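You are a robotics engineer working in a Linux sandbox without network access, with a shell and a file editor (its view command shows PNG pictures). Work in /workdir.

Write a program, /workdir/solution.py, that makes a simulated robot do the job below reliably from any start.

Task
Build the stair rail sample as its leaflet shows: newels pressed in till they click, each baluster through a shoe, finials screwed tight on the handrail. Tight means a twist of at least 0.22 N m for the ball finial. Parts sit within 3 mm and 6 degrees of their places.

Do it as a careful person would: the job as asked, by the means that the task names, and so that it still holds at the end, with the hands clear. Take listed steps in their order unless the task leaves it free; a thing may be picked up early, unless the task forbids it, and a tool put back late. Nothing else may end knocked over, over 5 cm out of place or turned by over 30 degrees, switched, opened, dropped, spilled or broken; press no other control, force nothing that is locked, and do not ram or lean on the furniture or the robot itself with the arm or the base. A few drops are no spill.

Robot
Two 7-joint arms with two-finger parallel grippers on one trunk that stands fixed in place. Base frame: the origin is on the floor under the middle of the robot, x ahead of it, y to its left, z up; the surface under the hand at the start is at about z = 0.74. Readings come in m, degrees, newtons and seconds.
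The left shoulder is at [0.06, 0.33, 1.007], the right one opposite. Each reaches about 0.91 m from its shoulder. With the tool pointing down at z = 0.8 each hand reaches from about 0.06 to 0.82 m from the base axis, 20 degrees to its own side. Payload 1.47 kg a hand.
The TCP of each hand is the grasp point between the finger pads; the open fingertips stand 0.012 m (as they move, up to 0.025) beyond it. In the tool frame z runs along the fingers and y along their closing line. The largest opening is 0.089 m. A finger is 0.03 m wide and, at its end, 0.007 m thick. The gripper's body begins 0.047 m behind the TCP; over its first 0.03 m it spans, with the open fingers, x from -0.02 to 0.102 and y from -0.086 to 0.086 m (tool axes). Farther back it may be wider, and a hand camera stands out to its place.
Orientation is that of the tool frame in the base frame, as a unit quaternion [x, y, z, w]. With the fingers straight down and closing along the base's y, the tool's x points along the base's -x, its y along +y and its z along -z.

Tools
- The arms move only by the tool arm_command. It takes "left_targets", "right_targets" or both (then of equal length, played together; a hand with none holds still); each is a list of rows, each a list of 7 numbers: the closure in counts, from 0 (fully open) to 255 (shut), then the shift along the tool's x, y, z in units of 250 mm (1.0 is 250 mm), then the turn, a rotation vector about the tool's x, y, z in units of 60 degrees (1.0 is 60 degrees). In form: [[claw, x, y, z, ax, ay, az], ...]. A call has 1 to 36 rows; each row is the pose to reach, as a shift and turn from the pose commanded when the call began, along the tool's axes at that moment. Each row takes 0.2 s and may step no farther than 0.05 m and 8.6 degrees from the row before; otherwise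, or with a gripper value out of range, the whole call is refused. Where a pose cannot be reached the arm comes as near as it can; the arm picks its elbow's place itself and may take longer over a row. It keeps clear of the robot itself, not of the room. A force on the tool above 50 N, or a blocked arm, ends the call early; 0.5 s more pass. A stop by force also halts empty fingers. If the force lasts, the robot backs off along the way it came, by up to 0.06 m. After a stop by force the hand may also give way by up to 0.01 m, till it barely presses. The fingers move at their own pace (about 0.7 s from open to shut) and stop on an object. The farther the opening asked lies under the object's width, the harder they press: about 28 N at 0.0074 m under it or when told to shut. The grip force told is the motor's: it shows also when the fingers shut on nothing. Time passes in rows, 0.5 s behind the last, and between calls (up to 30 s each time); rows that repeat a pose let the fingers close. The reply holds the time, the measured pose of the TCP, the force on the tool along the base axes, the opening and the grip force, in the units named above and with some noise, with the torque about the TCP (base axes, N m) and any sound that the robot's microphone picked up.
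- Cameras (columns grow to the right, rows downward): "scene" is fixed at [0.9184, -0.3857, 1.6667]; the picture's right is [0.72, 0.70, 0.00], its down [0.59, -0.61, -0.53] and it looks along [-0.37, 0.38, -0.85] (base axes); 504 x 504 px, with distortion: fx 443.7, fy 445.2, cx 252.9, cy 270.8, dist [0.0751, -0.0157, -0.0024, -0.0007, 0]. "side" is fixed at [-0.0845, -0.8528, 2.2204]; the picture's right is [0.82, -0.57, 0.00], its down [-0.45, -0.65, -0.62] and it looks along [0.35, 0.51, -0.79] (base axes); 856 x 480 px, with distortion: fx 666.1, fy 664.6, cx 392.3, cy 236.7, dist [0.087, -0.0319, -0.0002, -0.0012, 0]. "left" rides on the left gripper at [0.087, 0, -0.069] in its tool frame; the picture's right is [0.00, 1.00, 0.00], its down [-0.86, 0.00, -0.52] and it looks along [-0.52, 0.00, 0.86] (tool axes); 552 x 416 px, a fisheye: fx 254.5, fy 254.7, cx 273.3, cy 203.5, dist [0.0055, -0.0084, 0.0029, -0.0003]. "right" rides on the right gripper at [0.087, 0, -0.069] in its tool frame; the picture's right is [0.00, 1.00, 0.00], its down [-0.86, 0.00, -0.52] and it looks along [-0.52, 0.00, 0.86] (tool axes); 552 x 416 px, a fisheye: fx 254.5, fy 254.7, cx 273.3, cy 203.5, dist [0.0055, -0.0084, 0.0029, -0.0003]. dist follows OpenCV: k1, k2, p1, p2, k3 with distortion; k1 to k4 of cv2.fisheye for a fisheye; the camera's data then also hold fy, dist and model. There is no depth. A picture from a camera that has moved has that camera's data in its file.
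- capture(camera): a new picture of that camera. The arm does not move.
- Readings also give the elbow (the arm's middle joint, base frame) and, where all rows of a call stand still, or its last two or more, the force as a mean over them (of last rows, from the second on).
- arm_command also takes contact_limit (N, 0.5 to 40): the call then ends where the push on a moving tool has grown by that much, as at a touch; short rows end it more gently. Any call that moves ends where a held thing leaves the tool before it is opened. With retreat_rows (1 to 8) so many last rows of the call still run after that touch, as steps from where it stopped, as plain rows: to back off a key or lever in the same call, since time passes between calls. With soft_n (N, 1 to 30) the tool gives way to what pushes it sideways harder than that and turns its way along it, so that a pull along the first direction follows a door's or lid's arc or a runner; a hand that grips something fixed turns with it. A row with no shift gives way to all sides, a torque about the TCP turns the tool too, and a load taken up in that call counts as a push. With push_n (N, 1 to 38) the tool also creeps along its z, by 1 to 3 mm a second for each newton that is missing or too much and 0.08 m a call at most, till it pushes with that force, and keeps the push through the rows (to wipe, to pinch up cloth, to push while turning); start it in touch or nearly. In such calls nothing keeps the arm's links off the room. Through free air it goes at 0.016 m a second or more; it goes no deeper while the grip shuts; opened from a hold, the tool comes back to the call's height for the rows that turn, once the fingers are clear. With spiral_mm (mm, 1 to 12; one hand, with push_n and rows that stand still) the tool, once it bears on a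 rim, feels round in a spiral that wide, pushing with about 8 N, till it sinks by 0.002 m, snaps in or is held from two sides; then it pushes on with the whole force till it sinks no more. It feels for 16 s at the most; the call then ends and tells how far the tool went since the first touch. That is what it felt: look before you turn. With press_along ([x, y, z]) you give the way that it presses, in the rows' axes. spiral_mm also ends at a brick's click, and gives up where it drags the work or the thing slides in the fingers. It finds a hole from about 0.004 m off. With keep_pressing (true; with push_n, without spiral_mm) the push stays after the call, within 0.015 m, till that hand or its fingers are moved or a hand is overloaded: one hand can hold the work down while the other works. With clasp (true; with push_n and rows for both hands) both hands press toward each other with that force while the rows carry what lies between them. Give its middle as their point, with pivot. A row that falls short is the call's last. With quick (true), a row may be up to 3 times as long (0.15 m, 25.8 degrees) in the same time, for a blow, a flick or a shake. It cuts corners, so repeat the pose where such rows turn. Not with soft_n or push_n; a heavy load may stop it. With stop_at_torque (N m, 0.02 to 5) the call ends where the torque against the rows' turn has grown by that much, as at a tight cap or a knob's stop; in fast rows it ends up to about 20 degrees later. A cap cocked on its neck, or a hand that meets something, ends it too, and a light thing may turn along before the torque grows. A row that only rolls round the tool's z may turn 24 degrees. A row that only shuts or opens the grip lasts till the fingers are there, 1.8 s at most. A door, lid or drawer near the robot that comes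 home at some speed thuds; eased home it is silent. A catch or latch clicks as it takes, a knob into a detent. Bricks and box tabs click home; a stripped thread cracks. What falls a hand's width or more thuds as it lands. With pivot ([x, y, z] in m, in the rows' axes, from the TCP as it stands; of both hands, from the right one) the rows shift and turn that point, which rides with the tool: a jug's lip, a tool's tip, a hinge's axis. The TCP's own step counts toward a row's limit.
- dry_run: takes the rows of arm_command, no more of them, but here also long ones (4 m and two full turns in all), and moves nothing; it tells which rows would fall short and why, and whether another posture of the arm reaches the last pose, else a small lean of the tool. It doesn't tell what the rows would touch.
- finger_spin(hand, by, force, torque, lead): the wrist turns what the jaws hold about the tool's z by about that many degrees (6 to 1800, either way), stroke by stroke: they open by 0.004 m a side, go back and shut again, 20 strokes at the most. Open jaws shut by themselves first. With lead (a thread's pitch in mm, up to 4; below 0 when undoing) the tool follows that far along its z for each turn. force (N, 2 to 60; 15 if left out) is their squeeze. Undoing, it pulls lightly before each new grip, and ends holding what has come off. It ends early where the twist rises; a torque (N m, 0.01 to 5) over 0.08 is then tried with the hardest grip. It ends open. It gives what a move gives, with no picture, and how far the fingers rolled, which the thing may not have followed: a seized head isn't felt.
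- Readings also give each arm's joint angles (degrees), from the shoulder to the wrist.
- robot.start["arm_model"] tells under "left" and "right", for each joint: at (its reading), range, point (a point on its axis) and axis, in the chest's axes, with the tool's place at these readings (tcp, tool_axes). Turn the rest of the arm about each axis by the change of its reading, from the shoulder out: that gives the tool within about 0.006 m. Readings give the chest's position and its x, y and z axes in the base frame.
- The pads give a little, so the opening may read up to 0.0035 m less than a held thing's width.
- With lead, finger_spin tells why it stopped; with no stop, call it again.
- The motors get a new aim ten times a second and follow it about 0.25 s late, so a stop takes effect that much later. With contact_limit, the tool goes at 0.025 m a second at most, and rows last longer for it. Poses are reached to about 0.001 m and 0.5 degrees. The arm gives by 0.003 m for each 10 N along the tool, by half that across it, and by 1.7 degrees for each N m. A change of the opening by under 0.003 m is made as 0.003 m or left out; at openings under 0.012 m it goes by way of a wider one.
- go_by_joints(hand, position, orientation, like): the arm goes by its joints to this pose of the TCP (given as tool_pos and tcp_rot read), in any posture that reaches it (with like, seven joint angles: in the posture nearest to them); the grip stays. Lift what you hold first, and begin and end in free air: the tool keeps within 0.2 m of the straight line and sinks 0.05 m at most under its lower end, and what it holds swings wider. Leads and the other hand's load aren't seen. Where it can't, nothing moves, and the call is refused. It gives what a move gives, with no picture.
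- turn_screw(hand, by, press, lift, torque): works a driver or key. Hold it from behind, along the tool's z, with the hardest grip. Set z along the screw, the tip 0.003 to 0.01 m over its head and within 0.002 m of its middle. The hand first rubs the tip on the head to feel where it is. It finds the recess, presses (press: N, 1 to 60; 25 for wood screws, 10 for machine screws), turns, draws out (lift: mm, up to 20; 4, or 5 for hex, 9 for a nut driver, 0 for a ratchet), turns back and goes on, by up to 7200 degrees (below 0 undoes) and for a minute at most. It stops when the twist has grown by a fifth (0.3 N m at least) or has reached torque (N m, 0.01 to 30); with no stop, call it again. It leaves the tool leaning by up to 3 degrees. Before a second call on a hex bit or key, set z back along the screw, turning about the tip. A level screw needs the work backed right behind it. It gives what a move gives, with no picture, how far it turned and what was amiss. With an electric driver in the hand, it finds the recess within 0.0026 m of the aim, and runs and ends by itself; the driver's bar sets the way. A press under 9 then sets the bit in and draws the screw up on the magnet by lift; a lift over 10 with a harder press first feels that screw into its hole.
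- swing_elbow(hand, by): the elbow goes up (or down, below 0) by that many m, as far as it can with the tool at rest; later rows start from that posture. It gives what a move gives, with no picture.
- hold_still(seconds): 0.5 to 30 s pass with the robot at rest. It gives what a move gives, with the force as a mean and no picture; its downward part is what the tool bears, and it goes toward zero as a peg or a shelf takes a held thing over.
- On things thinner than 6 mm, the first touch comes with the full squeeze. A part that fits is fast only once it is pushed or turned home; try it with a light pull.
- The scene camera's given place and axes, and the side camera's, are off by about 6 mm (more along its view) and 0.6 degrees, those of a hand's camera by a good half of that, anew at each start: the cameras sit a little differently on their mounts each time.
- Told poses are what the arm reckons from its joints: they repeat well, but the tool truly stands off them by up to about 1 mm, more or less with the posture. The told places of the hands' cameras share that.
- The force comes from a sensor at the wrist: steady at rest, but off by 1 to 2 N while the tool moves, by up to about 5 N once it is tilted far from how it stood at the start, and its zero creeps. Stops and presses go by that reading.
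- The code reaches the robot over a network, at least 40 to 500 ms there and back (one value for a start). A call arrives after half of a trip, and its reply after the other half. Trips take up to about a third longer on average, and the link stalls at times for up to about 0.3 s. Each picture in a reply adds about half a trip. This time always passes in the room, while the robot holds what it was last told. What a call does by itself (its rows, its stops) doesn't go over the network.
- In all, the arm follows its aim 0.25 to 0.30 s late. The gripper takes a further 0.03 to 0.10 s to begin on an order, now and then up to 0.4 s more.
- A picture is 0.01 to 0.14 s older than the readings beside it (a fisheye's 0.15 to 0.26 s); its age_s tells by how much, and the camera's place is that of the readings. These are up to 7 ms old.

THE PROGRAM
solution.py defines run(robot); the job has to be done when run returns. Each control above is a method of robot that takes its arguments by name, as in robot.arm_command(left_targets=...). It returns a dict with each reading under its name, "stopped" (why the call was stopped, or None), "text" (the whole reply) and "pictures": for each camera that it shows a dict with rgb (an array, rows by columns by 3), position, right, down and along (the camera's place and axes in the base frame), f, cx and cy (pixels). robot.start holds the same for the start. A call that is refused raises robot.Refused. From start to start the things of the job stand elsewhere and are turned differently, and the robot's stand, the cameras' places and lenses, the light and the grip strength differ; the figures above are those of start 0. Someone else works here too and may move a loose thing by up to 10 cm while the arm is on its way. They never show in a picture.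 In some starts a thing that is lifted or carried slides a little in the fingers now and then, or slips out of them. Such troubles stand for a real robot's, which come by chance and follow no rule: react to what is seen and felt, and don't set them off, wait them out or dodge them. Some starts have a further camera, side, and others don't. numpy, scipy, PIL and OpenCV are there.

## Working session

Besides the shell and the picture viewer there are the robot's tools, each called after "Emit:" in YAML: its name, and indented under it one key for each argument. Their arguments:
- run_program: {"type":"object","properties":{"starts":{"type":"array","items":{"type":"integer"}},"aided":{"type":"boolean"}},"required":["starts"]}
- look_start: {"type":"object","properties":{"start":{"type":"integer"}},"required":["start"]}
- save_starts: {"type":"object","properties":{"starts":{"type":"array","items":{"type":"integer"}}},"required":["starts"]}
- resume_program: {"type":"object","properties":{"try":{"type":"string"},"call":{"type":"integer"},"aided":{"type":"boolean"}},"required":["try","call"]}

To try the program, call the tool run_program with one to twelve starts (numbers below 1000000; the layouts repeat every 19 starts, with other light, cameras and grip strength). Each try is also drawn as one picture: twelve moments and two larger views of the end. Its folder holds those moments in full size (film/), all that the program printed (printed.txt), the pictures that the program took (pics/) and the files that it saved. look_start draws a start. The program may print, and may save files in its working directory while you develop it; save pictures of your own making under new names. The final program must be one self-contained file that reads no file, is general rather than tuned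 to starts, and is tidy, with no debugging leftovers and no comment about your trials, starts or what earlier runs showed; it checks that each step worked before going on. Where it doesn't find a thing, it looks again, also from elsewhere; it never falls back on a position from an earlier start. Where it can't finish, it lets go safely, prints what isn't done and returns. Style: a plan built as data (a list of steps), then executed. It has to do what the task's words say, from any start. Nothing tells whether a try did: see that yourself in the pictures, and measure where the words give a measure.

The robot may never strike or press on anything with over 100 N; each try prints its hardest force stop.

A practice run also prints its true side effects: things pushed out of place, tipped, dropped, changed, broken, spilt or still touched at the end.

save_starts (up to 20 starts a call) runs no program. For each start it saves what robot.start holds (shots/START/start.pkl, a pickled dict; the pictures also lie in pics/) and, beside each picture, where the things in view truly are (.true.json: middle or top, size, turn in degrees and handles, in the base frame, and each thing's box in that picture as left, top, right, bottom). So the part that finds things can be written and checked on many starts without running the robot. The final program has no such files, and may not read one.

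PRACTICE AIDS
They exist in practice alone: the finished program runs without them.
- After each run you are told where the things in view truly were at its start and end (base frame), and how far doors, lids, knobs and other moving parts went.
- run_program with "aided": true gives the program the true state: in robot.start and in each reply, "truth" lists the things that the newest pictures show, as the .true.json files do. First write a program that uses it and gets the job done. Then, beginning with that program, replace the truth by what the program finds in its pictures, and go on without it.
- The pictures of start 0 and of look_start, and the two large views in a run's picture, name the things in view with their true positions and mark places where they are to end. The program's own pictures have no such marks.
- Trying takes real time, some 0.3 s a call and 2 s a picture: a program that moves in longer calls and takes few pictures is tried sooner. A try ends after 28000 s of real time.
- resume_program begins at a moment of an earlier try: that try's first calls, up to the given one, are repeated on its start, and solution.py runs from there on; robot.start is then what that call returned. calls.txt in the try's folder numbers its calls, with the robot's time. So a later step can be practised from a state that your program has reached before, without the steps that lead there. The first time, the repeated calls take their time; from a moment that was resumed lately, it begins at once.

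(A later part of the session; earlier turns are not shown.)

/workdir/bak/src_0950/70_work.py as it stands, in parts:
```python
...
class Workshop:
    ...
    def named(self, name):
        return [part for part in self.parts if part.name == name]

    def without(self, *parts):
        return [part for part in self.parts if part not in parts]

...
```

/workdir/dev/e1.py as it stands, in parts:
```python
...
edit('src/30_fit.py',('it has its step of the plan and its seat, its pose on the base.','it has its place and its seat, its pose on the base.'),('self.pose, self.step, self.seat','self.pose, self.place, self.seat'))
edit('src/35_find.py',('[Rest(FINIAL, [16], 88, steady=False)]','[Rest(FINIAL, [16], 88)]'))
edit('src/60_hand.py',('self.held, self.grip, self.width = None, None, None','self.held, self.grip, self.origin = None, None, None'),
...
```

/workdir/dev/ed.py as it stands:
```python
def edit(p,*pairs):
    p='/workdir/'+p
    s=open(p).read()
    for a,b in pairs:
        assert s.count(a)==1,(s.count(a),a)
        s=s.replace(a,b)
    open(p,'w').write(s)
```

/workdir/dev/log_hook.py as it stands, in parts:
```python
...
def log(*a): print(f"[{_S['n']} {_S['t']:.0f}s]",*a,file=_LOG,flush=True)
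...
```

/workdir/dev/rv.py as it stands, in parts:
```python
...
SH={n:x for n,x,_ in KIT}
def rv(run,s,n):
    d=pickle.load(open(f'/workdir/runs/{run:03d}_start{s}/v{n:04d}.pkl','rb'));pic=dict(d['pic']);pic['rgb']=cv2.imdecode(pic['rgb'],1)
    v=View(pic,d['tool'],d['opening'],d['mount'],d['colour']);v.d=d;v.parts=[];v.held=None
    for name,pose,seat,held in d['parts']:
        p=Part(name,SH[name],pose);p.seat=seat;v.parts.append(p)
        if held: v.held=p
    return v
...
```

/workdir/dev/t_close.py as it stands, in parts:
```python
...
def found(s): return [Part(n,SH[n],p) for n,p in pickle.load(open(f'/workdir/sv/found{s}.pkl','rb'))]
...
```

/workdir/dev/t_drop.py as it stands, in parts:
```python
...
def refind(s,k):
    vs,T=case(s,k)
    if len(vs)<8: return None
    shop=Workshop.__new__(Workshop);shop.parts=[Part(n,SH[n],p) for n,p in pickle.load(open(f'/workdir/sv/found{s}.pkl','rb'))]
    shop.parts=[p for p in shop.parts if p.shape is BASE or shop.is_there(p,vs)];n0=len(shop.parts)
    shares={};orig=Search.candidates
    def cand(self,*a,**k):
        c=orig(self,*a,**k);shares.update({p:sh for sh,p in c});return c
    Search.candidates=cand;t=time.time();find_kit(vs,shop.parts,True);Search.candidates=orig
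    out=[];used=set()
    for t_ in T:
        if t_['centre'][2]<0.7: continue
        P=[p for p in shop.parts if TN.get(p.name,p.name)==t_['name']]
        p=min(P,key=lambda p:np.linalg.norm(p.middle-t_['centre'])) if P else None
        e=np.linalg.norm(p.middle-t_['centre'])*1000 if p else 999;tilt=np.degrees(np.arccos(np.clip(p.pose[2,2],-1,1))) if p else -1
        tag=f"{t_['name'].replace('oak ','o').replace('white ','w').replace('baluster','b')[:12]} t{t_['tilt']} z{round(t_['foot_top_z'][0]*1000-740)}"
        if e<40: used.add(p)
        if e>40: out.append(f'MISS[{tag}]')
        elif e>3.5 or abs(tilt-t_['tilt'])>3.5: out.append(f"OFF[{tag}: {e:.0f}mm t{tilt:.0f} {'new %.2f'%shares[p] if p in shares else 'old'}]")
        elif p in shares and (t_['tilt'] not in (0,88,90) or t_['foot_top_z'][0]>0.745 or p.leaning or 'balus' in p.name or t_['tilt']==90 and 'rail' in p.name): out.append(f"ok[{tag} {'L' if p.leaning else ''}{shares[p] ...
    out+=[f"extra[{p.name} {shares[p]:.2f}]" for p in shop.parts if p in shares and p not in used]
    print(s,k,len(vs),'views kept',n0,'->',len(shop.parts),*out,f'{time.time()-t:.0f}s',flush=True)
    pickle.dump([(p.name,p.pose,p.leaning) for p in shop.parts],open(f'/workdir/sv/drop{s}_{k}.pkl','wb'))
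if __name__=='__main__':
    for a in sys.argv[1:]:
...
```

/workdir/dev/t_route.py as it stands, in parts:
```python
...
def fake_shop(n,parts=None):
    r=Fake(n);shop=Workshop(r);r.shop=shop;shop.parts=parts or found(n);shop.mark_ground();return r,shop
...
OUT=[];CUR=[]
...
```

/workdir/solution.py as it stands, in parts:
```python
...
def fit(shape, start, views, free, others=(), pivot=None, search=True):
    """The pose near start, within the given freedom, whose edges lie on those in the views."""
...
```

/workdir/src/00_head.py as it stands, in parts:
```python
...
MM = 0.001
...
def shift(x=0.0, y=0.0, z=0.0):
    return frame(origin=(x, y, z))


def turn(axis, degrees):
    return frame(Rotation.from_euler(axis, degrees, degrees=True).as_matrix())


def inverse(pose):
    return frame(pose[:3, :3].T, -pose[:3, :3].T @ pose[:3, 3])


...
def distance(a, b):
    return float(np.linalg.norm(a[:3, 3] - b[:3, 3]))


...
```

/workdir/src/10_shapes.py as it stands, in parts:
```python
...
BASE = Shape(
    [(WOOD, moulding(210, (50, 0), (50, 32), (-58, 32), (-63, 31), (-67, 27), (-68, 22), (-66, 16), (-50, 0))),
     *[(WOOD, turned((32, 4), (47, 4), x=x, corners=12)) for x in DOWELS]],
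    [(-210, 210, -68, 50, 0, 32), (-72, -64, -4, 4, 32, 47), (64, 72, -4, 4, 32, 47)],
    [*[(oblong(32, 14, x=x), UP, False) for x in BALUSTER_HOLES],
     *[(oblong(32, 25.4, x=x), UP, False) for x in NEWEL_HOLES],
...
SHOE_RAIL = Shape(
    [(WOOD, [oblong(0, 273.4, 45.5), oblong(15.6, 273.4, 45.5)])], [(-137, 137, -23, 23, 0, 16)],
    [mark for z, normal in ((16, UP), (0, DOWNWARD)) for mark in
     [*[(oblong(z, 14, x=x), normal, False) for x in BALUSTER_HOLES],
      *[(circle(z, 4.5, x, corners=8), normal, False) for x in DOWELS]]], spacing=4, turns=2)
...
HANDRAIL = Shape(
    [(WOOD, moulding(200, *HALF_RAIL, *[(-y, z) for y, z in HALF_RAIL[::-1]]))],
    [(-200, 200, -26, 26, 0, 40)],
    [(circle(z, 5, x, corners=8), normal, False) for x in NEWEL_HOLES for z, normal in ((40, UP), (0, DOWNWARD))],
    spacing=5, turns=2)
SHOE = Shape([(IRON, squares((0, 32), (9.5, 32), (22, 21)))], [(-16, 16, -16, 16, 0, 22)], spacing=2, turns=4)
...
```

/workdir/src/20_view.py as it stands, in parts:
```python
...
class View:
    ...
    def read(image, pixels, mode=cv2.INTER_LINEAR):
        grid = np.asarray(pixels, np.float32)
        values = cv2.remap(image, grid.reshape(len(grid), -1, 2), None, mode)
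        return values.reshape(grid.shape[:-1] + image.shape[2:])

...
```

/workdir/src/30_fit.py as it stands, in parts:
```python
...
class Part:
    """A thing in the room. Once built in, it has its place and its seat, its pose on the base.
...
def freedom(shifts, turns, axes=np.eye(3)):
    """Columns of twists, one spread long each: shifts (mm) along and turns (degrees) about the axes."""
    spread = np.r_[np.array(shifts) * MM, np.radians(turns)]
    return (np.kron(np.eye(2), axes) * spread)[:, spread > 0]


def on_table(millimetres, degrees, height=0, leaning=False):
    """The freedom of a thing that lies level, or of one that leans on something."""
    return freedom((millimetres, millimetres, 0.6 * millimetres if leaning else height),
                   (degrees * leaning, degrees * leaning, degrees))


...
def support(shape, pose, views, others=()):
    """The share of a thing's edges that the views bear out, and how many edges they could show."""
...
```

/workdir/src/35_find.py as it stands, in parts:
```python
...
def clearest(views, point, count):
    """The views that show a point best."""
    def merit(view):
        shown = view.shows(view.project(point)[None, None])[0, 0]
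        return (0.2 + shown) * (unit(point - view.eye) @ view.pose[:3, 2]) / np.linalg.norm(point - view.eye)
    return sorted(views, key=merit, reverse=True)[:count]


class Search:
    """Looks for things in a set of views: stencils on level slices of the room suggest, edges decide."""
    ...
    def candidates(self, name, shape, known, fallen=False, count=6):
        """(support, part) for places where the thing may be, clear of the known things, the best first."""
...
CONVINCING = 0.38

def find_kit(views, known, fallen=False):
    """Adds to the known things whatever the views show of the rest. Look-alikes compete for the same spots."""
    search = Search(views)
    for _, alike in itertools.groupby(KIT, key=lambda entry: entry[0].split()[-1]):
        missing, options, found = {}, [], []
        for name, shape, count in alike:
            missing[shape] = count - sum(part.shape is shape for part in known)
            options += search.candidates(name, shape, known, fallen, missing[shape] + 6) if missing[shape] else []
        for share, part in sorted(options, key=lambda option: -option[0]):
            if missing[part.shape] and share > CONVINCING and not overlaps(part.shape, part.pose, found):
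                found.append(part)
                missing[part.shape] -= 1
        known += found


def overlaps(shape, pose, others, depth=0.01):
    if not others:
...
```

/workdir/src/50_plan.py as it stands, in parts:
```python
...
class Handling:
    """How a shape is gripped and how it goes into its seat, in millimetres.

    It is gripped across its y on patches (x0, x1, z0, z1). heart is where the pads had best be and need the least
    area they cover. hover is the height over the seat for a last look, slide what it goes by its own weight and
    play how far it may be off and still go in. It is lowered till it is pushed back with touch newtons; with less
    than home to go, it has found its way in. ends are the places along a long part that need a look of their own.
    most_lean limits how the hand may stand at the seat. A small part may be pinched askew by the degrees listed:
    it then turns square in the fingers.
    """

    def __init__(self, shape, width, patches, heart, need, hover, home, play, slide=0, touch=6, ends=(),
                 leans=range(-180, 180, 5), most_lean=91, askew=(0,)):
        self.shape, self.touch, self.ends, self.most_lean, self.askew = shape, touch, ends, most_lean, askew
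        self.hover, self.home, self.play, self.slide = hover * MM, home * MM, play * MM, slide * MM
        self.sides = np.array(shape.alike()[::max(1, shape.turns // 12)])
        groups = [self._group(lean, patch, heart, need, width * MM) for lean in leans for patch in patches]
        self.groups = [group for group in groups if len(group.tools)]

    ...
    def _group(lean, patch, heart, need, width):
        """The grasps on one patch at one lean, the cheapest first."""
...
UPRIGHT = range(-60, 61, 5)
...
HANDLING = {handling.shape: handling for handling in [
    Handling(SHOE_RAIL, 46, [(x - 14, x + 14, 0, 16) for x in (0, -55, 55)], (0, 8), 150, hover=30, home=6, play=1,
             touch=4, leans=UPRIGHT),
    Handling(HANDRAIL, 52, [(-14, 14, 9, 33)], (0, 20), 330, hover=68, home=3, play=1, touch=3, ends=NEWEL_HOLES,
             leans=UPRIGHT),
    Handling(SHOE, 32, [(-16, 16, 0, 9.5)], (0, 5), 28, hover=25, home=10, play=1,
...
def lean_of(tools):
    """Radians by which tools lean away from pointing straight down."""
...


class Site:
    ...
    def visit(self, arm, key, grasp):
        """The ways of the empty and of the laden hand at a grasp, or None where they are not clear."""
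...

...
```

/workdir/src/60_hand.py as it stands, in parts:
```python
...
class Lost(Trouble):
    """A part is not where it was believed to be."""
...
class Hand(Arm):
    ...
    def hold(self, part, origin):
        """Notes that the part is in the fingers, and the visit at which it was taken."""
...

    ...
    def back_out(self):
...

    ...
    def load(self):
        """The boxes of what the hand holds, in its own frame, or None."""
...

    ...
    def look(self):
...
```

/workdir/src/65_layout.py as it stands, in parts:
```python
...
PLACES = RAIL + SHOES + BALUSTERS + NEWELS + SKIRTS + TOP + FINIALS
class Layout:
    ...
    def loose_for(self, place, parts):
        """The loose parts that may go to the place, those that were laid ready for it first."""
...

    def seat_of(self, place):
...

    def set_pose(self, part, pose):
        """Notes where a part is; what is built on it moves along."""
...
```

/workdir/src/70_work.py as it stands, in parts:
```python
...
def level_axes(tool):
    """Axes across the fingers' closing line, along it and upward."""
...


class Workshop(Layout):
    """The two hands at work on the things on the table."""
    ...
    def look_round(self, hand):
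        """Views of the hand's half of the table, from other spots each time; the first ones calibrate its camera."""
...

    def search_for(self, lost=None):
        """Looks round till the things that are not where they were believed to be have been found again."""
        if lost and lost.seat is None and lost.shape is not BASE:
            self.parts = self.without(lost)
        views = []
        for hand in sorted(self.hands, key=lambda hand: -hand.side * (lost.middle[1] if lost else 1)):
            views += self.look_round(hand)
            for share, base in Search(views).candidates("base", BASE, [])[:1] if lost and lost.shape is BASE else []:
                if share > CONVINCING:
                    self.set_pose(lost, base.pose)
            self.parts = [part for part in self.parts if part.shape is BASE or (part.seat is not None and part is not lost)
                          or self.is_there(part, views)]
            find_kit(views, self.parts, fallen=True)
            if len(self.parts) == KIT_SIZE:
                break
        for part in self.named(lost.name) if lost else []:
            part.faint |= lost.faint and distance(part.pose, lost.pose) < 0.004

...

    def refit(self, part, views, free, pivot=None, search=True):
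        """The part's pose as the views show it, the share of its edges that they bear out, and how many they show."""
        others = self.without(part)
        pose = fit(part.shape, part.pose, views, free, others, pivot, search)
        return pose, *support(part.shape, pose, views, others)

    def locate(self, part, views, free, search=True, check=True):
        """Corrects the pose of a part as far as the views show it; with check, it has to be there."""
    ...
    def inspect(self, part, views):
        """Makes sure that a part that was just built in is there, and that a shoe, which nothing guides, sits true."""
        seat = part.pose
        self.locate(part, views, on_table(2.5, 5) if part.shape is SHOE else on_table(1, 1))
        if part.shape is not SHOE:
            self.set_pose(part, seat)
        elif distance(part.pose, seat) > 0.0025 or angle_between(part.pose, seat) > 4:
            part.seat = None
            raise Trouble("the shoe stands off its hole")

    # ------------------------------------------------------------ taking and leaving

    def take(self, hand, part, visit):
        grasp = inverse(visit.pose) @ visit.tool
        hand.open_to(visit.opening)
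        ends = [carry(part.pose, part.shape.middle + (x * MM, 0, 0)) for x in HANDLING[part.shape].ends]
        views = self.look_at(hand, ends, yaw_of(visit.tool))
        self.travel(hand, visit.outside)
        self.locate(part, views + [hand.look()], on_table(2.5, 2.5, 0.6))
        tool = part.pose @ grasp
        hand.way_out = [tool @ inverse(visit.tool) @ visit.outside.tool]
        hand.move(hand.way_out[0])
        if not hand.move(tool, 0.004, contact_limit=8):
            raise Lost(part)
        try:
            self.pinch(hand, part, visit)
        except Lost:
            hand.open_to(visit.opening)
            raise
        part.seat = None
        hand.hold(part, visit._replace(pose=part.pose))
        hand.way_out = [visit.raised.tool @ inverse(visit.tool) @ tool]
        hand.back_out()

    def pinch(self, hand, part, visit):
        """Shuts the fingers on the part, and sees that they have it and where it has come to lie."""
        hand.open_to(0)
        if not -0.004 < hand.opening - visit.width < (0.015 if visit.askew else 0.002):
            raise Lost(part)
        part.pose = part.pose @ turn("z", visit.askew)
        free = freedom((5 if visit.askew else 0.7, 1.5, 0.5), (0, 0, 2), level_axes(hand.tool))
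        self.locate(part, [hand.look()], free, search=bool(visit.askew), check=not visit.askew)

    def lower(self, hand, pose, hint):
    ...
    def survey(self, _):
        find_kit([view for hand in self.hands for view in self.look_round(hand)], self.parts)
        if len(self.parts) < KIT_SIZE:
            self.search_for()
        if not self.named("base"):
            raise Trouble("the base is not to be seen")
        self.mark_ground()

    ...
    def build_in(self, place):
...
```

```bash
cd /workdir; export OMP_NUM_THREADS=1 OPENBLAS_NUM_THREADS=1; python3 - <<'E'
import sys;sys.path.insert(0,'dev')
from ed import edit
edit('src/35_find.py',
('''def find_kit(views, known, fallen=False):
    """Adds to the known things whatever the views show of the rest. Look-alikes compete for the same spots."""
''','''def find_kit(views, known, fallen=False, doubtful=()):
    """Adds to the known things whatever the views show of the rest.

    Look-alikes compete for the same spots, and new finds with the doubtful old ones, given as (support, part).
    """
'''),
('''            options += search.candidates(name''','''            options += [option for option in doubtful if option[1].shape is shape]
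            options += search.candidates(name'''))
s=open('src/70_work.py').read()
a,b=s.index('    def search_for('),s.index('    def refit(')
s=s[:a]+'''    def look_everywhere(self):
        return [view for hand in self.hands for view in self.look_round(hand)]

    def search_for(self, lost=None):
        """Looks round, and seeks anew the lost part and whatever else is not clearly where it was."""
        views, doubtful = self.look_everywhere(), []
        for share, base in Search(views).candidates("base", BASE, [])[:1] if lost and lost.shape is BASE else []:
            if share > CONVINCING:
                lost.faint = distance(base.pose, lost.pose) < 0.004
                self.set_pose(lost, base.pose)
        for part in self.without(*self.named("base")):
            if part.seat is None or part is lost:
                pose, share, edges = self.refit(part, clearest(views, part.middle, 6), on_table(1.5, 1), search=False)
                if edges > 60 and (share < 0.5 or part is lost):
                    doubtful.append((share + 0.15, part))
                elif part.seat is None:
                    part.pose = pose
        self.parts = self.without(*(part for _, part in doubtful))
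        find_kit(views, self.parts, True, doubtful)

'''+s[b:]
open('src/70_work.py','w').write(s)
edit('src/70_work.py',
('''find_kit([view for hand in self.hands for view in self.look_round(hand)], self.parts)''','''find_kit(self.look_everywhere(), self.parts)'''),
('''        self.locate(part, views + [hand.look()], on_table(2.5, 2.5, 0.6))
        tool = part.pose @ grasp
''','''        self.locate(part, views + [hand.look()], on_table(2.5, 2.5, 0.6, part.leaning))
        tool, unladen = part.pose @ grasp, hand.torque
'''),
('''        part.seat = None
        hand.hold(part, visit._replace(pose=part.pose))
        hand.way_out = [visit.raised.tool @ inverse(visit.tool) @ tool]
        hand.back_out()
''','''        part.seat, part.leaning = None, False
        hand.hold(part, visit._replace(pose=part.pose))
        hand.way_out = [visit.raised.tool @ inverse(visit.tool) @ tool]
        hand.back_out()
        if part.shape is HANDRAIL and np.linalg.norm(hand.torque - unladen) > 0.16:
            raise Lost(part, "is not held at its middle")
'''),
('''        free = freedom((5 if visit.askew else 0.7, 1.5, 0.5), (0, 0, 2), level_axes(hand.tool))
        self.locate(part, [hand.look()], free, search=bool(visit.askew), check=not visit.askew)
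''','''        view, across = hand.look(), 5 if visit.askew else 0.7
        free = freedom((across, 1.5, 0.5 + part.leaning), (0, 2 * part.leaning, 2), level_axes(hand.tool))
        self.locate(part, [view], free, search=bool(visit.askew), check=not visit.askew)
        if part.shape is SHOE_RAIL and self.is_shifted(part, view):
            raise Lost(part)

    def is_shifted(self, rail, view):
        """Whether a rail whose ends are out of sight fits the view better with its holes shifted lengthwise."""
        others, free = self.without(rail), freedom((5, 0, 0), (0, 0, 0), rail.pose[:3, :3])
        poses = [fit(rail.shape, rail.pose @ shift(x * MM), [view], free, others) for x in range(-96, 97, 12)]
        shares = [support(rail.shape, pose, [view], others)[0] + 0.05 * (distance(pose, rail.pose) < 0.005)
                  for pose in [rail.pose, *poses]]
        return distance([rail.pose, *poses][np.argmax(shares)], rail.pose) > 0.005
'''))
edit('src/50_plan.py',
('''    it then turns square in the fingers.
''','''    it then turns square in the fingers. sideways is the (width, patch) by which it is gripped if it lies on its side.
'''),
('''most_lean=91, askew=(0,)):''','''most_lean=91, askew=(0,), sideways=None):'''),
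('''        self.groups = [group for''','''        for roll, lean in itertools.product((90, -90) if sideways else (), range(-30, 31, 10)):
            group = self._group(lean, sideways[1], (0, 0), need, sideways[0] * MM)
            groups.append(group._replace(tools=shift(*shape.middle) @ turn("x", roll) @ group.tools))
        self.groups = [group for'''),
('''             leans=UPRIGHT),
    Handling(SHOE,''','''             leans=UPRIGHT, sideways=(40, (-14, 14, -20, 20))),
    Handling(SHOE,'''),
('''        self.usable = (np.abs(self.firsts[..., 2, 1]) < 0.2) & \\
            (lean_of(self.firsts) < np.radians(self.handling.most_lean if is_seat else 91))''',
'''        self.usable = (is_seat | (np.abs(self.firsts[..., 2, 1]) < 0.55)) & \\
            (lean_of(self.firsts) < np.radians(self.handling.most_lean if is_seat else 91))'''))
E
cat > /tmp/a.py <<'E'
import sys;sys.path.insert(0,'/workdir/dev')
from rv import *
shop=Workshop.__new__(Workshop)
for f in sorted(glob.glob('/workdir/runs/01[134]_start*/log.txt')):
    run,s=int(f.split('/')[-2][:3]),int(f.split('start')[-1].split('/')[0]);L=open(f).read().splitlines()
    for i,l in enumerate(L):
        if 'c255 d[0. 0. 0.]' in l and ' w 0.04' in l and any('fit shoe rail' in x for x in L[i+1:i+4]):
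            n=int(L[i+1][1:].split()[0]);v=rv(run,s,n);shop.parts=v.parts;rail=shop.named('shoe rail')[0]
            shop.locate(rail,[v],freedom((.7,1.5,.5),(0,0,2),level_axes(v.tool)),False,False)
            others, free = shop.without(rail), freedom((5, 0, 0), (0, 0, 0), rail.pose[:3, :3]);t=time.time()
            poses = [rail.pose]+[fit(rail.shape, rail.pose @ shift(x * MM), [v], free, others) for x in range(-96, 97, 12)]
            R=[(support(rail.shape,p,[v],others)[0],(inverse(rail.pose)@p)[0,3]*1000) for p in poses]
            own=max(r for r in R if abs(r[1])<5);far=max(r for r in R if abs(r[1])>=5)
            print(f'{run}:{s}:{n} own {own[0]:.2f} far {far[0]:.2f}@{far[1]:.0f}',end=' | ',flush=True)
print(time.time()-t)
E
python3 /tmp/a.py
```

```text
11:0:10 own 0.72 far 0.63@-68 | 11:1:10 own 0.71 far 0.61@-68 | 11:10:10 own 0.59 far 0.55@-68 | 11:13:10 own 0.64 far 0.56@-68 | 11:14:43 own 0.75 far 0.66@-68 | 11:15:10 own 0.66 far 0.61@68 | 11:2:10 own 0.72 far 0.64@68 | 11:3:10 own 0.58 far 0.52@-69 | 11:5:11 own 0.78 far 0.72@68 | 11:6:10 own 0.79 far 0.72@68 | 11:7:10 own 0.80 far 0.69@68 | 11:9:10 own 0.58 far 0.54@-68 | 13:19:60 own 0.57 far 0.69@-68 | 13:19:191 own 0.55 far 0.67@-68 | 13:19:319 own 0.54 far 0.67@-68 | 13:19:451 own 0.55 far 0.67@-68 | 13:19:581 own 0.54 far 0.67@-68 | 13:19:708 own 0.54 far 0.67@-68 | 13:22:60 own 0.58 far 0.52@-68 | 13:23:61 own 0.67 far 0.59@-68 | 13:24:61 own 0.76 far 0.70@68 | 13:26:59 own 0.77 far 0.68@68 | 13:27:60 own 0.69 far 0.60@68 | 13:30:60 own 0.73 far 0.64@68 | 13:31:60 own 0.57 far 0.49@-68 | 13:33:62 own 0.69 far 0.60@-68 | 13:35:61 own 0.70 far 0.63@68 | 13:36:60 own 0.77 far 0.68@68 | 13:37:60 own 0.79 far 0.74@68 | Traceback (most recent call last):
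  File "/tmp/a.py", line 8, in <module>
    n=int(L[i+1][1:].split()[0]);v=rv(run,s,n);shop.parts=v.parts;rail=shop.named('shoe rail')[0]
                                   ~~^^^^^^^^^
  File "/workdir/dev/rv.py", line 9, in rv
    p=Part(name,SH[name],pose);p.seat=seat;v.parts.append(p)
                ~~^^^^^^
KeyError: 'dropped'
```

```bash
cd /workdir; export OMP_NUM_THREADS=1 OPENBLAS_NUM_THREADS=1; python3 - <<'E'
import sys;sys.path.insert(0,'dev')
from ed import edit
edit('src/70_work.py',
('''        shares = [support(rail.shape, pose, [view], others)[0] + 0.05 * (distance(pose, rail.pose) < 0.005)
                  for pose in [rail.pose, *poses]]
        return distance([rail.pose, *poses][np.argmax(shares)], rail.pose) > 0.005
''','''        shifted = [pose for pose in poses if distance(pose, rail.pose) > 0.005]
        return max(support(rail.shape, pose, [view], others)[0] for pose in shifted) \\
            > support(rail.shape, rail.pose, [view], others)[0] + 0.04
'''))
s=open('dev/t_drop.py').read()
a,b=s.index("    shop.parts=[p for p in shop.parts if p.shape is BASE"),s.index("    shares={}")
s=s[:a]+"    n0=list(shop.parts);shop.look_everywhere=lambda:vs\n"+s[b:]
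s=s.replace("find_kit(vs,shop.parts,True)","shop.search_for()").replace("'views kept',n0,","'views kept',sum(p in n0 for p in shop.parts),")
open('dev/t_drop.py','w').write(s)
E
cat > dev/t_fallen.py <<'E'
# offline: can each fallen part of run 014 be brought to its (last) place?
import sys;sys.path.insert(0,'/workdir/dev')
from x2 import *
def cases(s):
    P0=found(s);seen=[]
    for k in (0,1):
        if not os.path.exists(f'/workdir/sv/drop{s}_{k}.pkl'): continue
        for n,p,l in pickle.load(open(f'/workdir/sv/drop{s}_{k}.pkl','rb')):
            q=Part(n,SH[n],p,l)
            if q.shape in HANDLING and all(np.linalg.norm(q.middle-o.middle)>0.006 for o in P0+seen if o.name==n): seen.append(q);yield q
def staged(s,q,which=-1):
    P=found(s);r,shop=fake_shop(s,P);places=[pl for pl in PLACES if pl.name==q.name];place=places[which]
    P.remove(min(shop.named(q.name),key=lambda o:np.linalg.norm(o.middle-q.middle)))
    for pl in PLACES[:PLACES.index(place)]:
        o=shop.loose_for(pl,P)[0];o.place=pl;o.pose=shop.seat_of(pl);o.seat=inverse(shop.base.pose)@o.pose
    P[:]=[o for o in P if o.seat is not None or not overlaps(o.shape,o.pose,[q],0.003) or o.shape not in HANDLING]
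    q.place=place;P.append(q);return r,shop,place
def attempt(s,q,which=-1):
    tag=f"{s} {q.name} t{np.degrees(np.arccos(np.clip(q.pose[2,2],-1,1))):.0f} {(q.middle*1000).round().astype(int)-(0,0,740)}"
    r,shop,place=staged(s,q,which);OUT.clear();t=time.time();slacks=[]
    try: shop.build_in(place);res='ok'
    except Trouble as e: res=f'FAIL {e}'
    print(tag,res,*OUT,'slack' if shop.slack else '',f'{time.time()-t:.0f}s',flush=True)
if __name__=='__main__':
    for s in map(int,sys.argv[1:]):
        for q in cases(s): attempt(s,q)
E
(python3 dev/t_drop.py 0 2 4 5 7 17 > /tmp/d1.txt 2>&1;python3 dev/t_fallen.py 0 2 4 5 7 17 > /tmp/f1.txt 2>&1) & (python3 dev/t_drop.py 8 9 11 12 16 > /tmp/d2.txt 2>&1; python3 dev/t_fallen.py 8 9 11 12 16 > /tmp/f2.txt 2>&1); wait; cat /tmp/d1.txt /tmp/d2.txt; cat /tmp/f1.txt /tmp/f2.txt
```

```text
Still running in the background as job /tmp/bash_jobs.1000/489db21952a9 (pid 7550).
```

```bash
cat /tmp/d1.txt /tmp/d2.txt; cat /tmp/f1.txt /tmp/f2.txt; ps aux | grep "dev/t_" | head
```

```text
0 0 14 views kept 16 -> 20 ok[knuckle b t0 z6 0.60] ok[twisted b t0 z0 0.57] 79s
0 1 16 views kept 12 -> 20 ok[twisted b t92 z31 L0.46] ok[twisted b t0 z0 0.53] 149s
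2 0 14 views kept 16 -> 20 ok[twisted b t109 z-5 L0.55] extra[finial 0.58] 82s
2 1 16 views kept 9 -> 19 ok[iron shoe t117 z-5 0.79] ok[twisted b t109 z-5 L0.55] OFF[onewel t87 z-1: 4mm t90 new 0.43] OFF[ball finial t147 z-10: 32mm t88 new 0.49] 95s
4 0 14 views kept 18 -> 18 40s
4 1 16 views kept 12 -> 18 ok[oshoe rail t90 z0 0.52] ok[knuckle b t0 z38 0.40] ok[iron shoe t117 z-5 0.78] extra[newel stand 0.76] 92s
5 0 14 views kept 14 -> 20 ok[knuckle b t104 z-10 L0.49] ok[twisted b t90 z-2 0.58] ok[ball finial t89 z-5 0.63] 68s
5 1 16 views kept 9 -> 20 ok[knuckle b t104 z-10 L0.51] ok[knuckle b t0 z0 0.46] ok[twisted b t90 z-2 0.62] ok[wnewel skirt t28 z0 L0.56] ok[ball finial t89 z-5 0.64] extra[finial 0.64] 91s
7 0 14 views kept 16 -> 20 ok[iron shoe t117 z-5 0.80] ok[ball finial t89 z-5 0.61] 42s
7 1 16 views kept 11 -> 20 extra[shoe rail 0.76] extra[oak newel 0.51] extra[white newel 0.49] extra[white skirt 0.64] extra[oak skirt 0.56] extra[finial 0.64] extra[shoe 0.90] extra[shoe 0.52] extra[knuckle baluster 0.43] 86s
17 0 14 views kept 13 -> 19 ok[iron shoe t0 z38 0.56] ok[twisted b t89 z-2 0.44] ok[knuckle b t87 z-9 0.46] ok[ohandrail t90 z0 0.54] 80s
17 1 16 views kept 9 -> 18 ok[iron shoe t0 z38 0.59] ok[twisted b t89 z-2 0.51] MISS[knuckle b t83 z24] ok[knuckle b t87 z-9 0.45] ok[ohandrail t90 z0 0.49] ok[wnewel t100 z-10 L0.49] 94s
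8 0 14 views kept 15 -> 19 extra[handrail 0.60] extra[white skirt 0.67] extra[finial 0.72] extra[twisted baluster 0.49] 94s
8 1 16 views kept 10 -> 18 extra[handrail 0.60] extra[white newel 0.55] extra[white skirt 0.69] extra[oak skirt 0.60] extra[finial 0.73] extra[finial 0.70] extra[shoe 0.81] extra[twisted baluster 0.51] 149s
9 0 14 views kept 13 -> 18 ok[knuckle b t105 z-10 L0.52] MISS[onewel skirt t22 z0] 97s
9 1 16 views kept 9 -> 19 ok[twisted b t4 z6 L0.63] ok[knuckle b t87 z29 0.48] ok[knuckle b t105 z-10 L0.49] 115s
11 0 14 views kept 15 -> 20 OFF[iron shoe t180 z0: 5mm t0 old] ok[knuckle b t0 z38 0.50] ok[ball finial t89 z-5 0.68] 63s
11 1 14 views kept 11 -> 20 OFF[iron shoe t180 z0: 4mm t0 old] ok[knuckle b t4 z5 L0.57] ok[knuckle b t0 z38 0.54] ok[ball finial t89 z-5 0.68] extra[finial 0.65] 87s
12 0 14 views kept 15 -> 20 OFF[iron shoe t29 z0: 6mm t180 new 0.59] ok[twisted b t90 z0 0.63] ok[ohandrail t90 z0 0.56] extra[finial 0.67] 48s
12 1 16 views kept 12 -> 20 OFF[iron shoe t29 z0: 6mm t180 new 0.60] ok[knuckle b t0 z38 0.50] ok[twisted b t90 z0 0.64] ok[ohandrail t90 z0 0.56] extra[finial 0.68] 72s
16 0 14 views kept 13 -> 20 ok[twisted b t109 z-5 L0.54] ok[iron shoe t117 z-5 0.76] ok[knuckle b t0 z38 0.50] extra[finial 0.62] 71s
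16 1 16 views kept 8 -> 20 extra[handrail 0.69] extra[shoe rail 0.68] extra[oak newel 0.54] extra[white newel 0.57] extra[oak skirt 0.57] extra[white skirt 0.54] extra[finial 0.62] extra[shoe 0.78] extra[shoe 0.46] extra[twisted baluster 0.56] extra[knuckle baluster 0.49] extra[knuckle baluster 0.48] 102s
0 oak newel t90 [681 584  21] ok  11s
0 white skirt t0 [443 522  13] ok  2s
0 finial t88 [506 524  17] ok ffi*:l-28,60(2.6)  9s
0 twisted baluster t0 [ 651 -191   96] ok  1s
0 oak newel t90 [681 584  21] ok  10s
Traceback (most recent call last):
  File "/workdir/dev/t_fallen.py", line 26, in <module>
    for q in cases(s): attempt(s,q)
                       ~~~~~~~^^^^^
  File "/workdir/dev/t_fallen.py", line 21, in attempt
    try: shop.build_in(place);res='ok'
         ~~~~~~~~~~~~~^^^^^^^
  File "/workdir/src/70_work.py", line 305, in build_in
    self.take(hand, part, move.take)
    ~~~~~~~~~^^^^^^^^^^^^^^^^^^^^^^^
  File "/workdir/dev/t_route.py", line 37, in take
    def take(s,hand,part,visit): CUR[:]=[visit];return _take(s,hand,part,visit)
                                                       ~~~~~^^^^^^^^^^^^^^^^^^^
  File "/workdir/src/70_work.py", line 191, in take
    self.pinch(hand, part, visit)
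    ~~~~~~~~~~^^^^^^^^^^^^^^^^^^^
  File "/workdir/src/70_work.py", line 211, in pinch
    if part.shape is SHOE_RAIL and self.is_shifted(part, view):
                                   ~~~~~~~~~~~~~~~^^^^^^^^^^^^
  File "/workdir/src/70_work.py", line 217, in is_shifted
    poses = [fit(rail.shape, rail.pose @ shift(x * MM), [view], free, others) for x in range(-96, 97, 12)]
             ~~~^^^^^^^^^^^^^^^^^^^^^^^^^^^^^^^^^^^^^^^^^^^^^^^^^^^^^^^^^^^^^
  File "/workdir/src/30_fit.py", line 121, in fit
    seen = outlines(shape, pose, views, others, 5 if width else 24)
  File "/workdir/src/30_fit.py", line 101, in outlines
    found = [Outline(shape, pose, view, others, reach) for view in views]
             ~~~~~~~^^^^^^^^^^^^^^^^^^^^^^^^^^^^^^^^^^
  File "/workdir/src/30_fit.py", line 24, in __init__
    eye = carry(inverse(pose), view.eye)
                               ^^^^^^^^
AttributeError: 'types.SimpleNamespace' object has no attribute 'eye'
8 handrail t90 [463  25  26] ok  2s
8 white skirt t180 [568 391  13] ok wsk*:l-30,50(1.6 10s)  13s
8 finial t88 [662 179  17] FAIL there is no way to bring a finial NO-finial 1s NO-finial 1s slack 2s
8 twisted baluster t0 [ 613 -214   96] ok  1s
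8 handrail t90 [463  25  26] ok  2s
8 white skirt t180 [568 391  13] ok wsk*:l-30,50(1.6 10s)  13s
8 oak skirt t0 [765 465  13] ok  2s
8 finial t88 [766 252  17] ok ffi*:l-28,60(2.7)  9s
8 shoe t180 [ 868 -374   11] FAIL there is no way to bring a shoe NO-shoe 41s NO-shoe 47s slack 89s
8 twisted baluster t104 [ 717 -371   26] ok  1s
9 handrail t0 [416  84  20] FAIL there is no way to bring a handrail NO-handrail 0s NO-handrail 0s slack 1s
9 oak newel t90 [699 537  21] ok  2s
9 white newel t90 [741 392  21] ok  2s
9 shoe t0 [ 369 -260   11] ok  2s
9 knuckle baluster t105 [ 528 -313   29] ok  2s
9 shoe t0 [687 -46  11] ok  1s
9 oak newel t90 [700 537  21] ok  2s
9 white newel t90 [741 392  21] ok  2s
9 oak skirt t0 [598 191  13] ok osk*:l-5,-5(0.7 12s)  17s
9 white skirt t0 [425 380  13] ok  3s
9 shoe t0 [ 369 -260   11] ok  2s
9 knuckle baluster t105 [ 528 -313   29] ok  3s
9 knuckle baluster t86 [ 530 -192   50] ok  2s
11 shoe t0 [ 318 -232   11] ok  1s
11 handrail t0 [338  54  20] FAIL there is no way to bring a handrail NO-handrail 0s NO-handrail 0s slack 1s
11 oak newel t0 [563 258 116] ok  5s
11 white skirt t0 [668 454  13] ok wsk*:l0,0(0.7 21s)  26s
11 finial t88 [709 355  17] ok ffi*:l48,-40(2.6)  10s
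11 knuckle baluster t0 [ 520 -179  134] ok  1s
11 oak newel t0 [563 258 116] ok  5s
11 white newel t90 [512 476  21] ok  3s
11 white skirt t0 [668 454  13] ok wsk*:l0,0(0.7 21s)  26s
11 finial t88 [709 355  17] ok ffi*:l48,-40(2.6)  10s
11 finial t88 [368 483  17] ok ffi*:l-33,55(2.9)  9s
11 shoe t0 [ 632 -358   11] ok  2s
11 knuckle baluster t0 [ 521 -179  134] ok  1s
12 handrail t90 [503 114  26] ok NO-handrail 0s slack 3s
12 oak skirt t0 [594 556  13] ok  4s
12 finial t88 [501 629  17] ok ffi*:l-28,60(2.9 13s)  14s
12 shoe t180 [ 565 -304   11] FAIL there is no way to bring a shoe NO-shoe 104s NO-shoe 111s slack 216s
12 twisted baluster t90 [ 588 -341    8] ok  2s
12 handrail t90 [503 114  26] ok NO-handrail 0s slack 3s
12 white skirt t0 [422 348  13] ok  2s
12 oak skirt t0 [594 556  13] ok  4s
12 finial t88 [501 629  17] ok ffi*:l-28,60(2.9 13s)  14s
12 twisted baluster t90 [ 588 -341    8] ok  1s
12 knuckle baluster t0 [ 612 -159  134] ok  1s
16 handrail t0 [419 -35  20] ok  1s
16 oak newel t90 [661 439  21] ok  4s
16 white skirt t0 [779 220  13] ok  2s
16 finial t88 [375 176  17] ok ffi*:r-28,60(2.6)  9s
16 shoe t114 [ 658 -431   14] FAIL there is no way to bring a shoe NO-shoe 43s NO-shoe 47s slack 92s
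16 twisted baluster t110 [ 555 -391   34] ok  1s
16 knuckle baluster t0 [ 598 -309  134] ok  1s
16 handrail t0 [420 -35  20] ok  1s
Traceback (most recent call last):
  File "/workdir/dev/t_fallen.py", line 26, in <module>
    for q in cases(s): attempt(s,q)
                       ~~~~~~~^^^^^
  File "/workdir/dev/t_fallen.py", line 21, in attempt
    try: shop.build_in(place);res='ok'
         ~~~~~~~~~~~~~^^^^^^^
  File "/workdir/src/70_work.py", line 305, in build_in
    self.take(hand, part, move.take)
    ~~~~~~~~~^^^^^^^^^^^^^^^^^^^^^^^
  File "/workdir/dev/t_route.py", line 37, in take
    def take(s,hand,part,visit): CUR[:]=[visit];return _take(s,hand,part,visit)
                                                       ~~~~~^^^^^^^^^^^^^^^^^^^
  File "/workdir/src/70_work.py", line 191, in take
    self.pinch(hand, part, visit)
    ~~~~~~~~~~^^^^^^^^^^^^^^^^^^^
  File "/workdir/src/70_work.py", line 211, in pinch
    if part.shape is SHOE_RAIL and self.is_shifted(part, view):
                                   ~~~~~~~~~~~~~~~^^^^^^^^^^^^
  File "/workdir/src/70_work.py", line 217, in is_shifted
    poses = [fit(rail.shape, rail.pose @ shift(x * MM), [view], free, others) for x in range(-96, 97, 12)]
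             ~~~^^^^^^^^^^^^^^^^^^^^^^^^^^^^^^^^^^^^^^^^^^^^^^^^^^^^^^^^^^^^^
  File "/workdir/src/30_fit.py", line 121, in fit
    seen = outlines(shape, pose, views, others, 5 if width else 24)
  File "/workdir/src/30_fit.py", line 101, in outlines
    found = [Outline(shape, pose, view, others, reach) for view in views]
             ~~~~~~~^^^^^^^^^^^^^^^^^^^^^^^^^^^^^^^^^^
  File "/workdir/src/30_fit.py", line 24, in __init__
    eye = carry(inverse(pose), view.eye)
                               ^^^^^^^^
AttributeError: 'types.SimpleNamespace' object has no attribute 'eye'
agent     7976  0.0  0.0   4320  2664 ?        S    16:22   0:00 grep dev/t_
```

```bash
cd /workdir; ls; ls src dev; wc -l src/*.py; cat build.py; cat /tmp/bash_jobs.1000/489db21952a9/stdout | tail -50
```

```text
bak
build.py
dev
log.txt
mont.py
pics
runs
shots
solution.py
src
start0
sv
tr.py
up.py
v
dev:
S.py
b1.py
base0.py
cache_hook.py
calib_test.py
cam.py
dr.py
drop_hook.py
e1.py
ed.py
inhand.py
k0.py
kin0.py
late_hook.py
lg.sh
log_hook.py
maps.py
meas.py
mkhook.py
rv.py
stats.py
t_bias.py
t_cal.py
t_close.py
t_dims.py
t_drop.py
t_fallen.py
t_find.py
t_grip.py
t_plan.py
t_route.py
t_syn.py
why.py
x1.py
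x2.py
x3.py
x4.py
x5.py
x_ctrl.py
x_pinch.py

src:
00_head.py
10_shapes.py
20_view.py
30_fit.py
35_find.py
40_chain.py
45_arm.py
50_plan.py
60_hand.py
65_layout.py
70_work.py
   127 src/00_head.py
   223 src/10_shapes.py
   158 src/20_view.py
   178 src/30_fit.py
   202 src/35_find.py
    92 src/40_chain.py
    87 src/45_arm.py
   226 src/50_plan.py
   141 src/60_hand.py
   145 src/65_layout.py
   410 src/70_work.py
  1989 total
import glob,sys
# build.py [devfile] : concatenates src/*.py (+ a dev hook file) into solution.py
src=''.join(open(f).read() for f in sorted(glob.glob('/workdir/src/*.py'))).rstrip()+'\n'
def text(): return src
if __name__=='__main__':
    extra=''.join('\n\n'+open(f).read() for f in sys.argv[1:])
    open('/workdir/solution.py','w').write(src+extra)
    print(len(src.splitlines()),'lines')
12 handrail t90 [503 114  26] ok NO-handrail 0s slack 3s
12 oak skirt t0 [594 556  13] ok  4s
12 finial t88 [501 629  17] ok ffi*:l-28,60(2.9 13s)  14s
12 shoe t180 [ 565 -304   11] FAIL there is no way to bring a shoe NO-shoe 104s NO-shoe 111s slack 216s
12 twisted baluster t90 [ 588 -341    8] ok  2s
12 handrail t90 [503 114  26] ok NO-handrail 0s slack 3s
12 white skirt t0 [422 348  13] ok  2s
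12 oak skirt t0 [594 556  13] ok  4s
12 finial t88 [501 629  17] ok ffi*:l-28,60(2.9 13s)  14s
12 twisted baluster t90 [ 588 -341    8] ok  1s
12 knuckle baluster t0 [ 612 -159  134] ok  1s
16 handrail t0 [419 -35  20] ok  1s
16 oak newel t90 [661 439  21] ok  4s
16 white skirt t0 [779 220  13] ok  2s
16 finial t88 [375 176  17] ok ffi*:r-28,60(2.6)  9s
16 shoe t114 [ 658 -431   14] FAIL there is no way to bring a shoe NO-shoe 43s NO-shoe 47s slack 92s
16 twisted baluster t110 [ 555 -391   34] ok  1s
16 knuckle baluster t0 [ 598 -309  134] ok  1s
16 handrail t0 [420 -35  20] ok  1s
Traceback (most recent call last):
  File "/workdir/dev/t_fallen.py", line 26, in <module>
    for q in cases(s): attempt(s,q)
                       ~~~~~~~^^^^^
  File "/workdir/dev/t_fallen.py", line 21, in attempt
    try: shop.build_in(place);res='ok'
         ~~~~~~~~~~~~~^^^^^^^
  File "/workdir/src/70_work.py", line 305, in build_in
    self.take(hand, part, move.take)
    ~~~~~~~~~^^^^^^^^^^^^^^^^^^^^^^^
  File "/workdir/dev/t_route.py", line 37, in take
    def take(s,hand,part,visit): CUR[:]=[visit];return _take(s,hand,part,visit)
                                                       ~~~~~^^^^^^^^^^^^^^^^^^^
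  File "/workdir/src/70_work.py", line 191, in take
    self.pinch(hand, part, visit)
    ~~~~~~~~~~^^^^^^^^^^^^^^^^^^^
  File "/workdir/src/70_work.py", line 211, in pinch
    if part.shape is SHOE_RAIL and self.is_shifted(part, view):
                                   ~~~~~~~~~~~~~~~^^^^^^^^^^^^
  File "/workdir/src/70_work.py", line 217, in is_shifted
    poses = [fit(rail.shape, rail.pose @ shift(x * MM), [view], free, others) for x in range(-96, 97, 12)]
             ~~~^^^^^^^^^^^^^^^^^^^^^^^^^^^^^^^^^^^^^^^^^^^^^^^^^^^^^^^^^^^^^
  File "/workdir/src/30_fit.py", line 121, in fit
    seen = outlines(shape, pose, views, others, 5 if width else 24)
  File "/workdir/src/30_fit.py", line 101, in outlines
    found = [Outline(shape, pose, view, others, reach) for view in views]
             ~~~~~~~^^^^^^^^^^^^^^^^^^^^^^^^^^^^^^^^^^
  File "/workdir/src/30_fit.py", line 24, in __init__
    eye = carry(inverse(pose), view.eye)
                               ^^^^^^^^
AttributeError: 'types.SimpleNamespace' object has no attribute 'eye'
```

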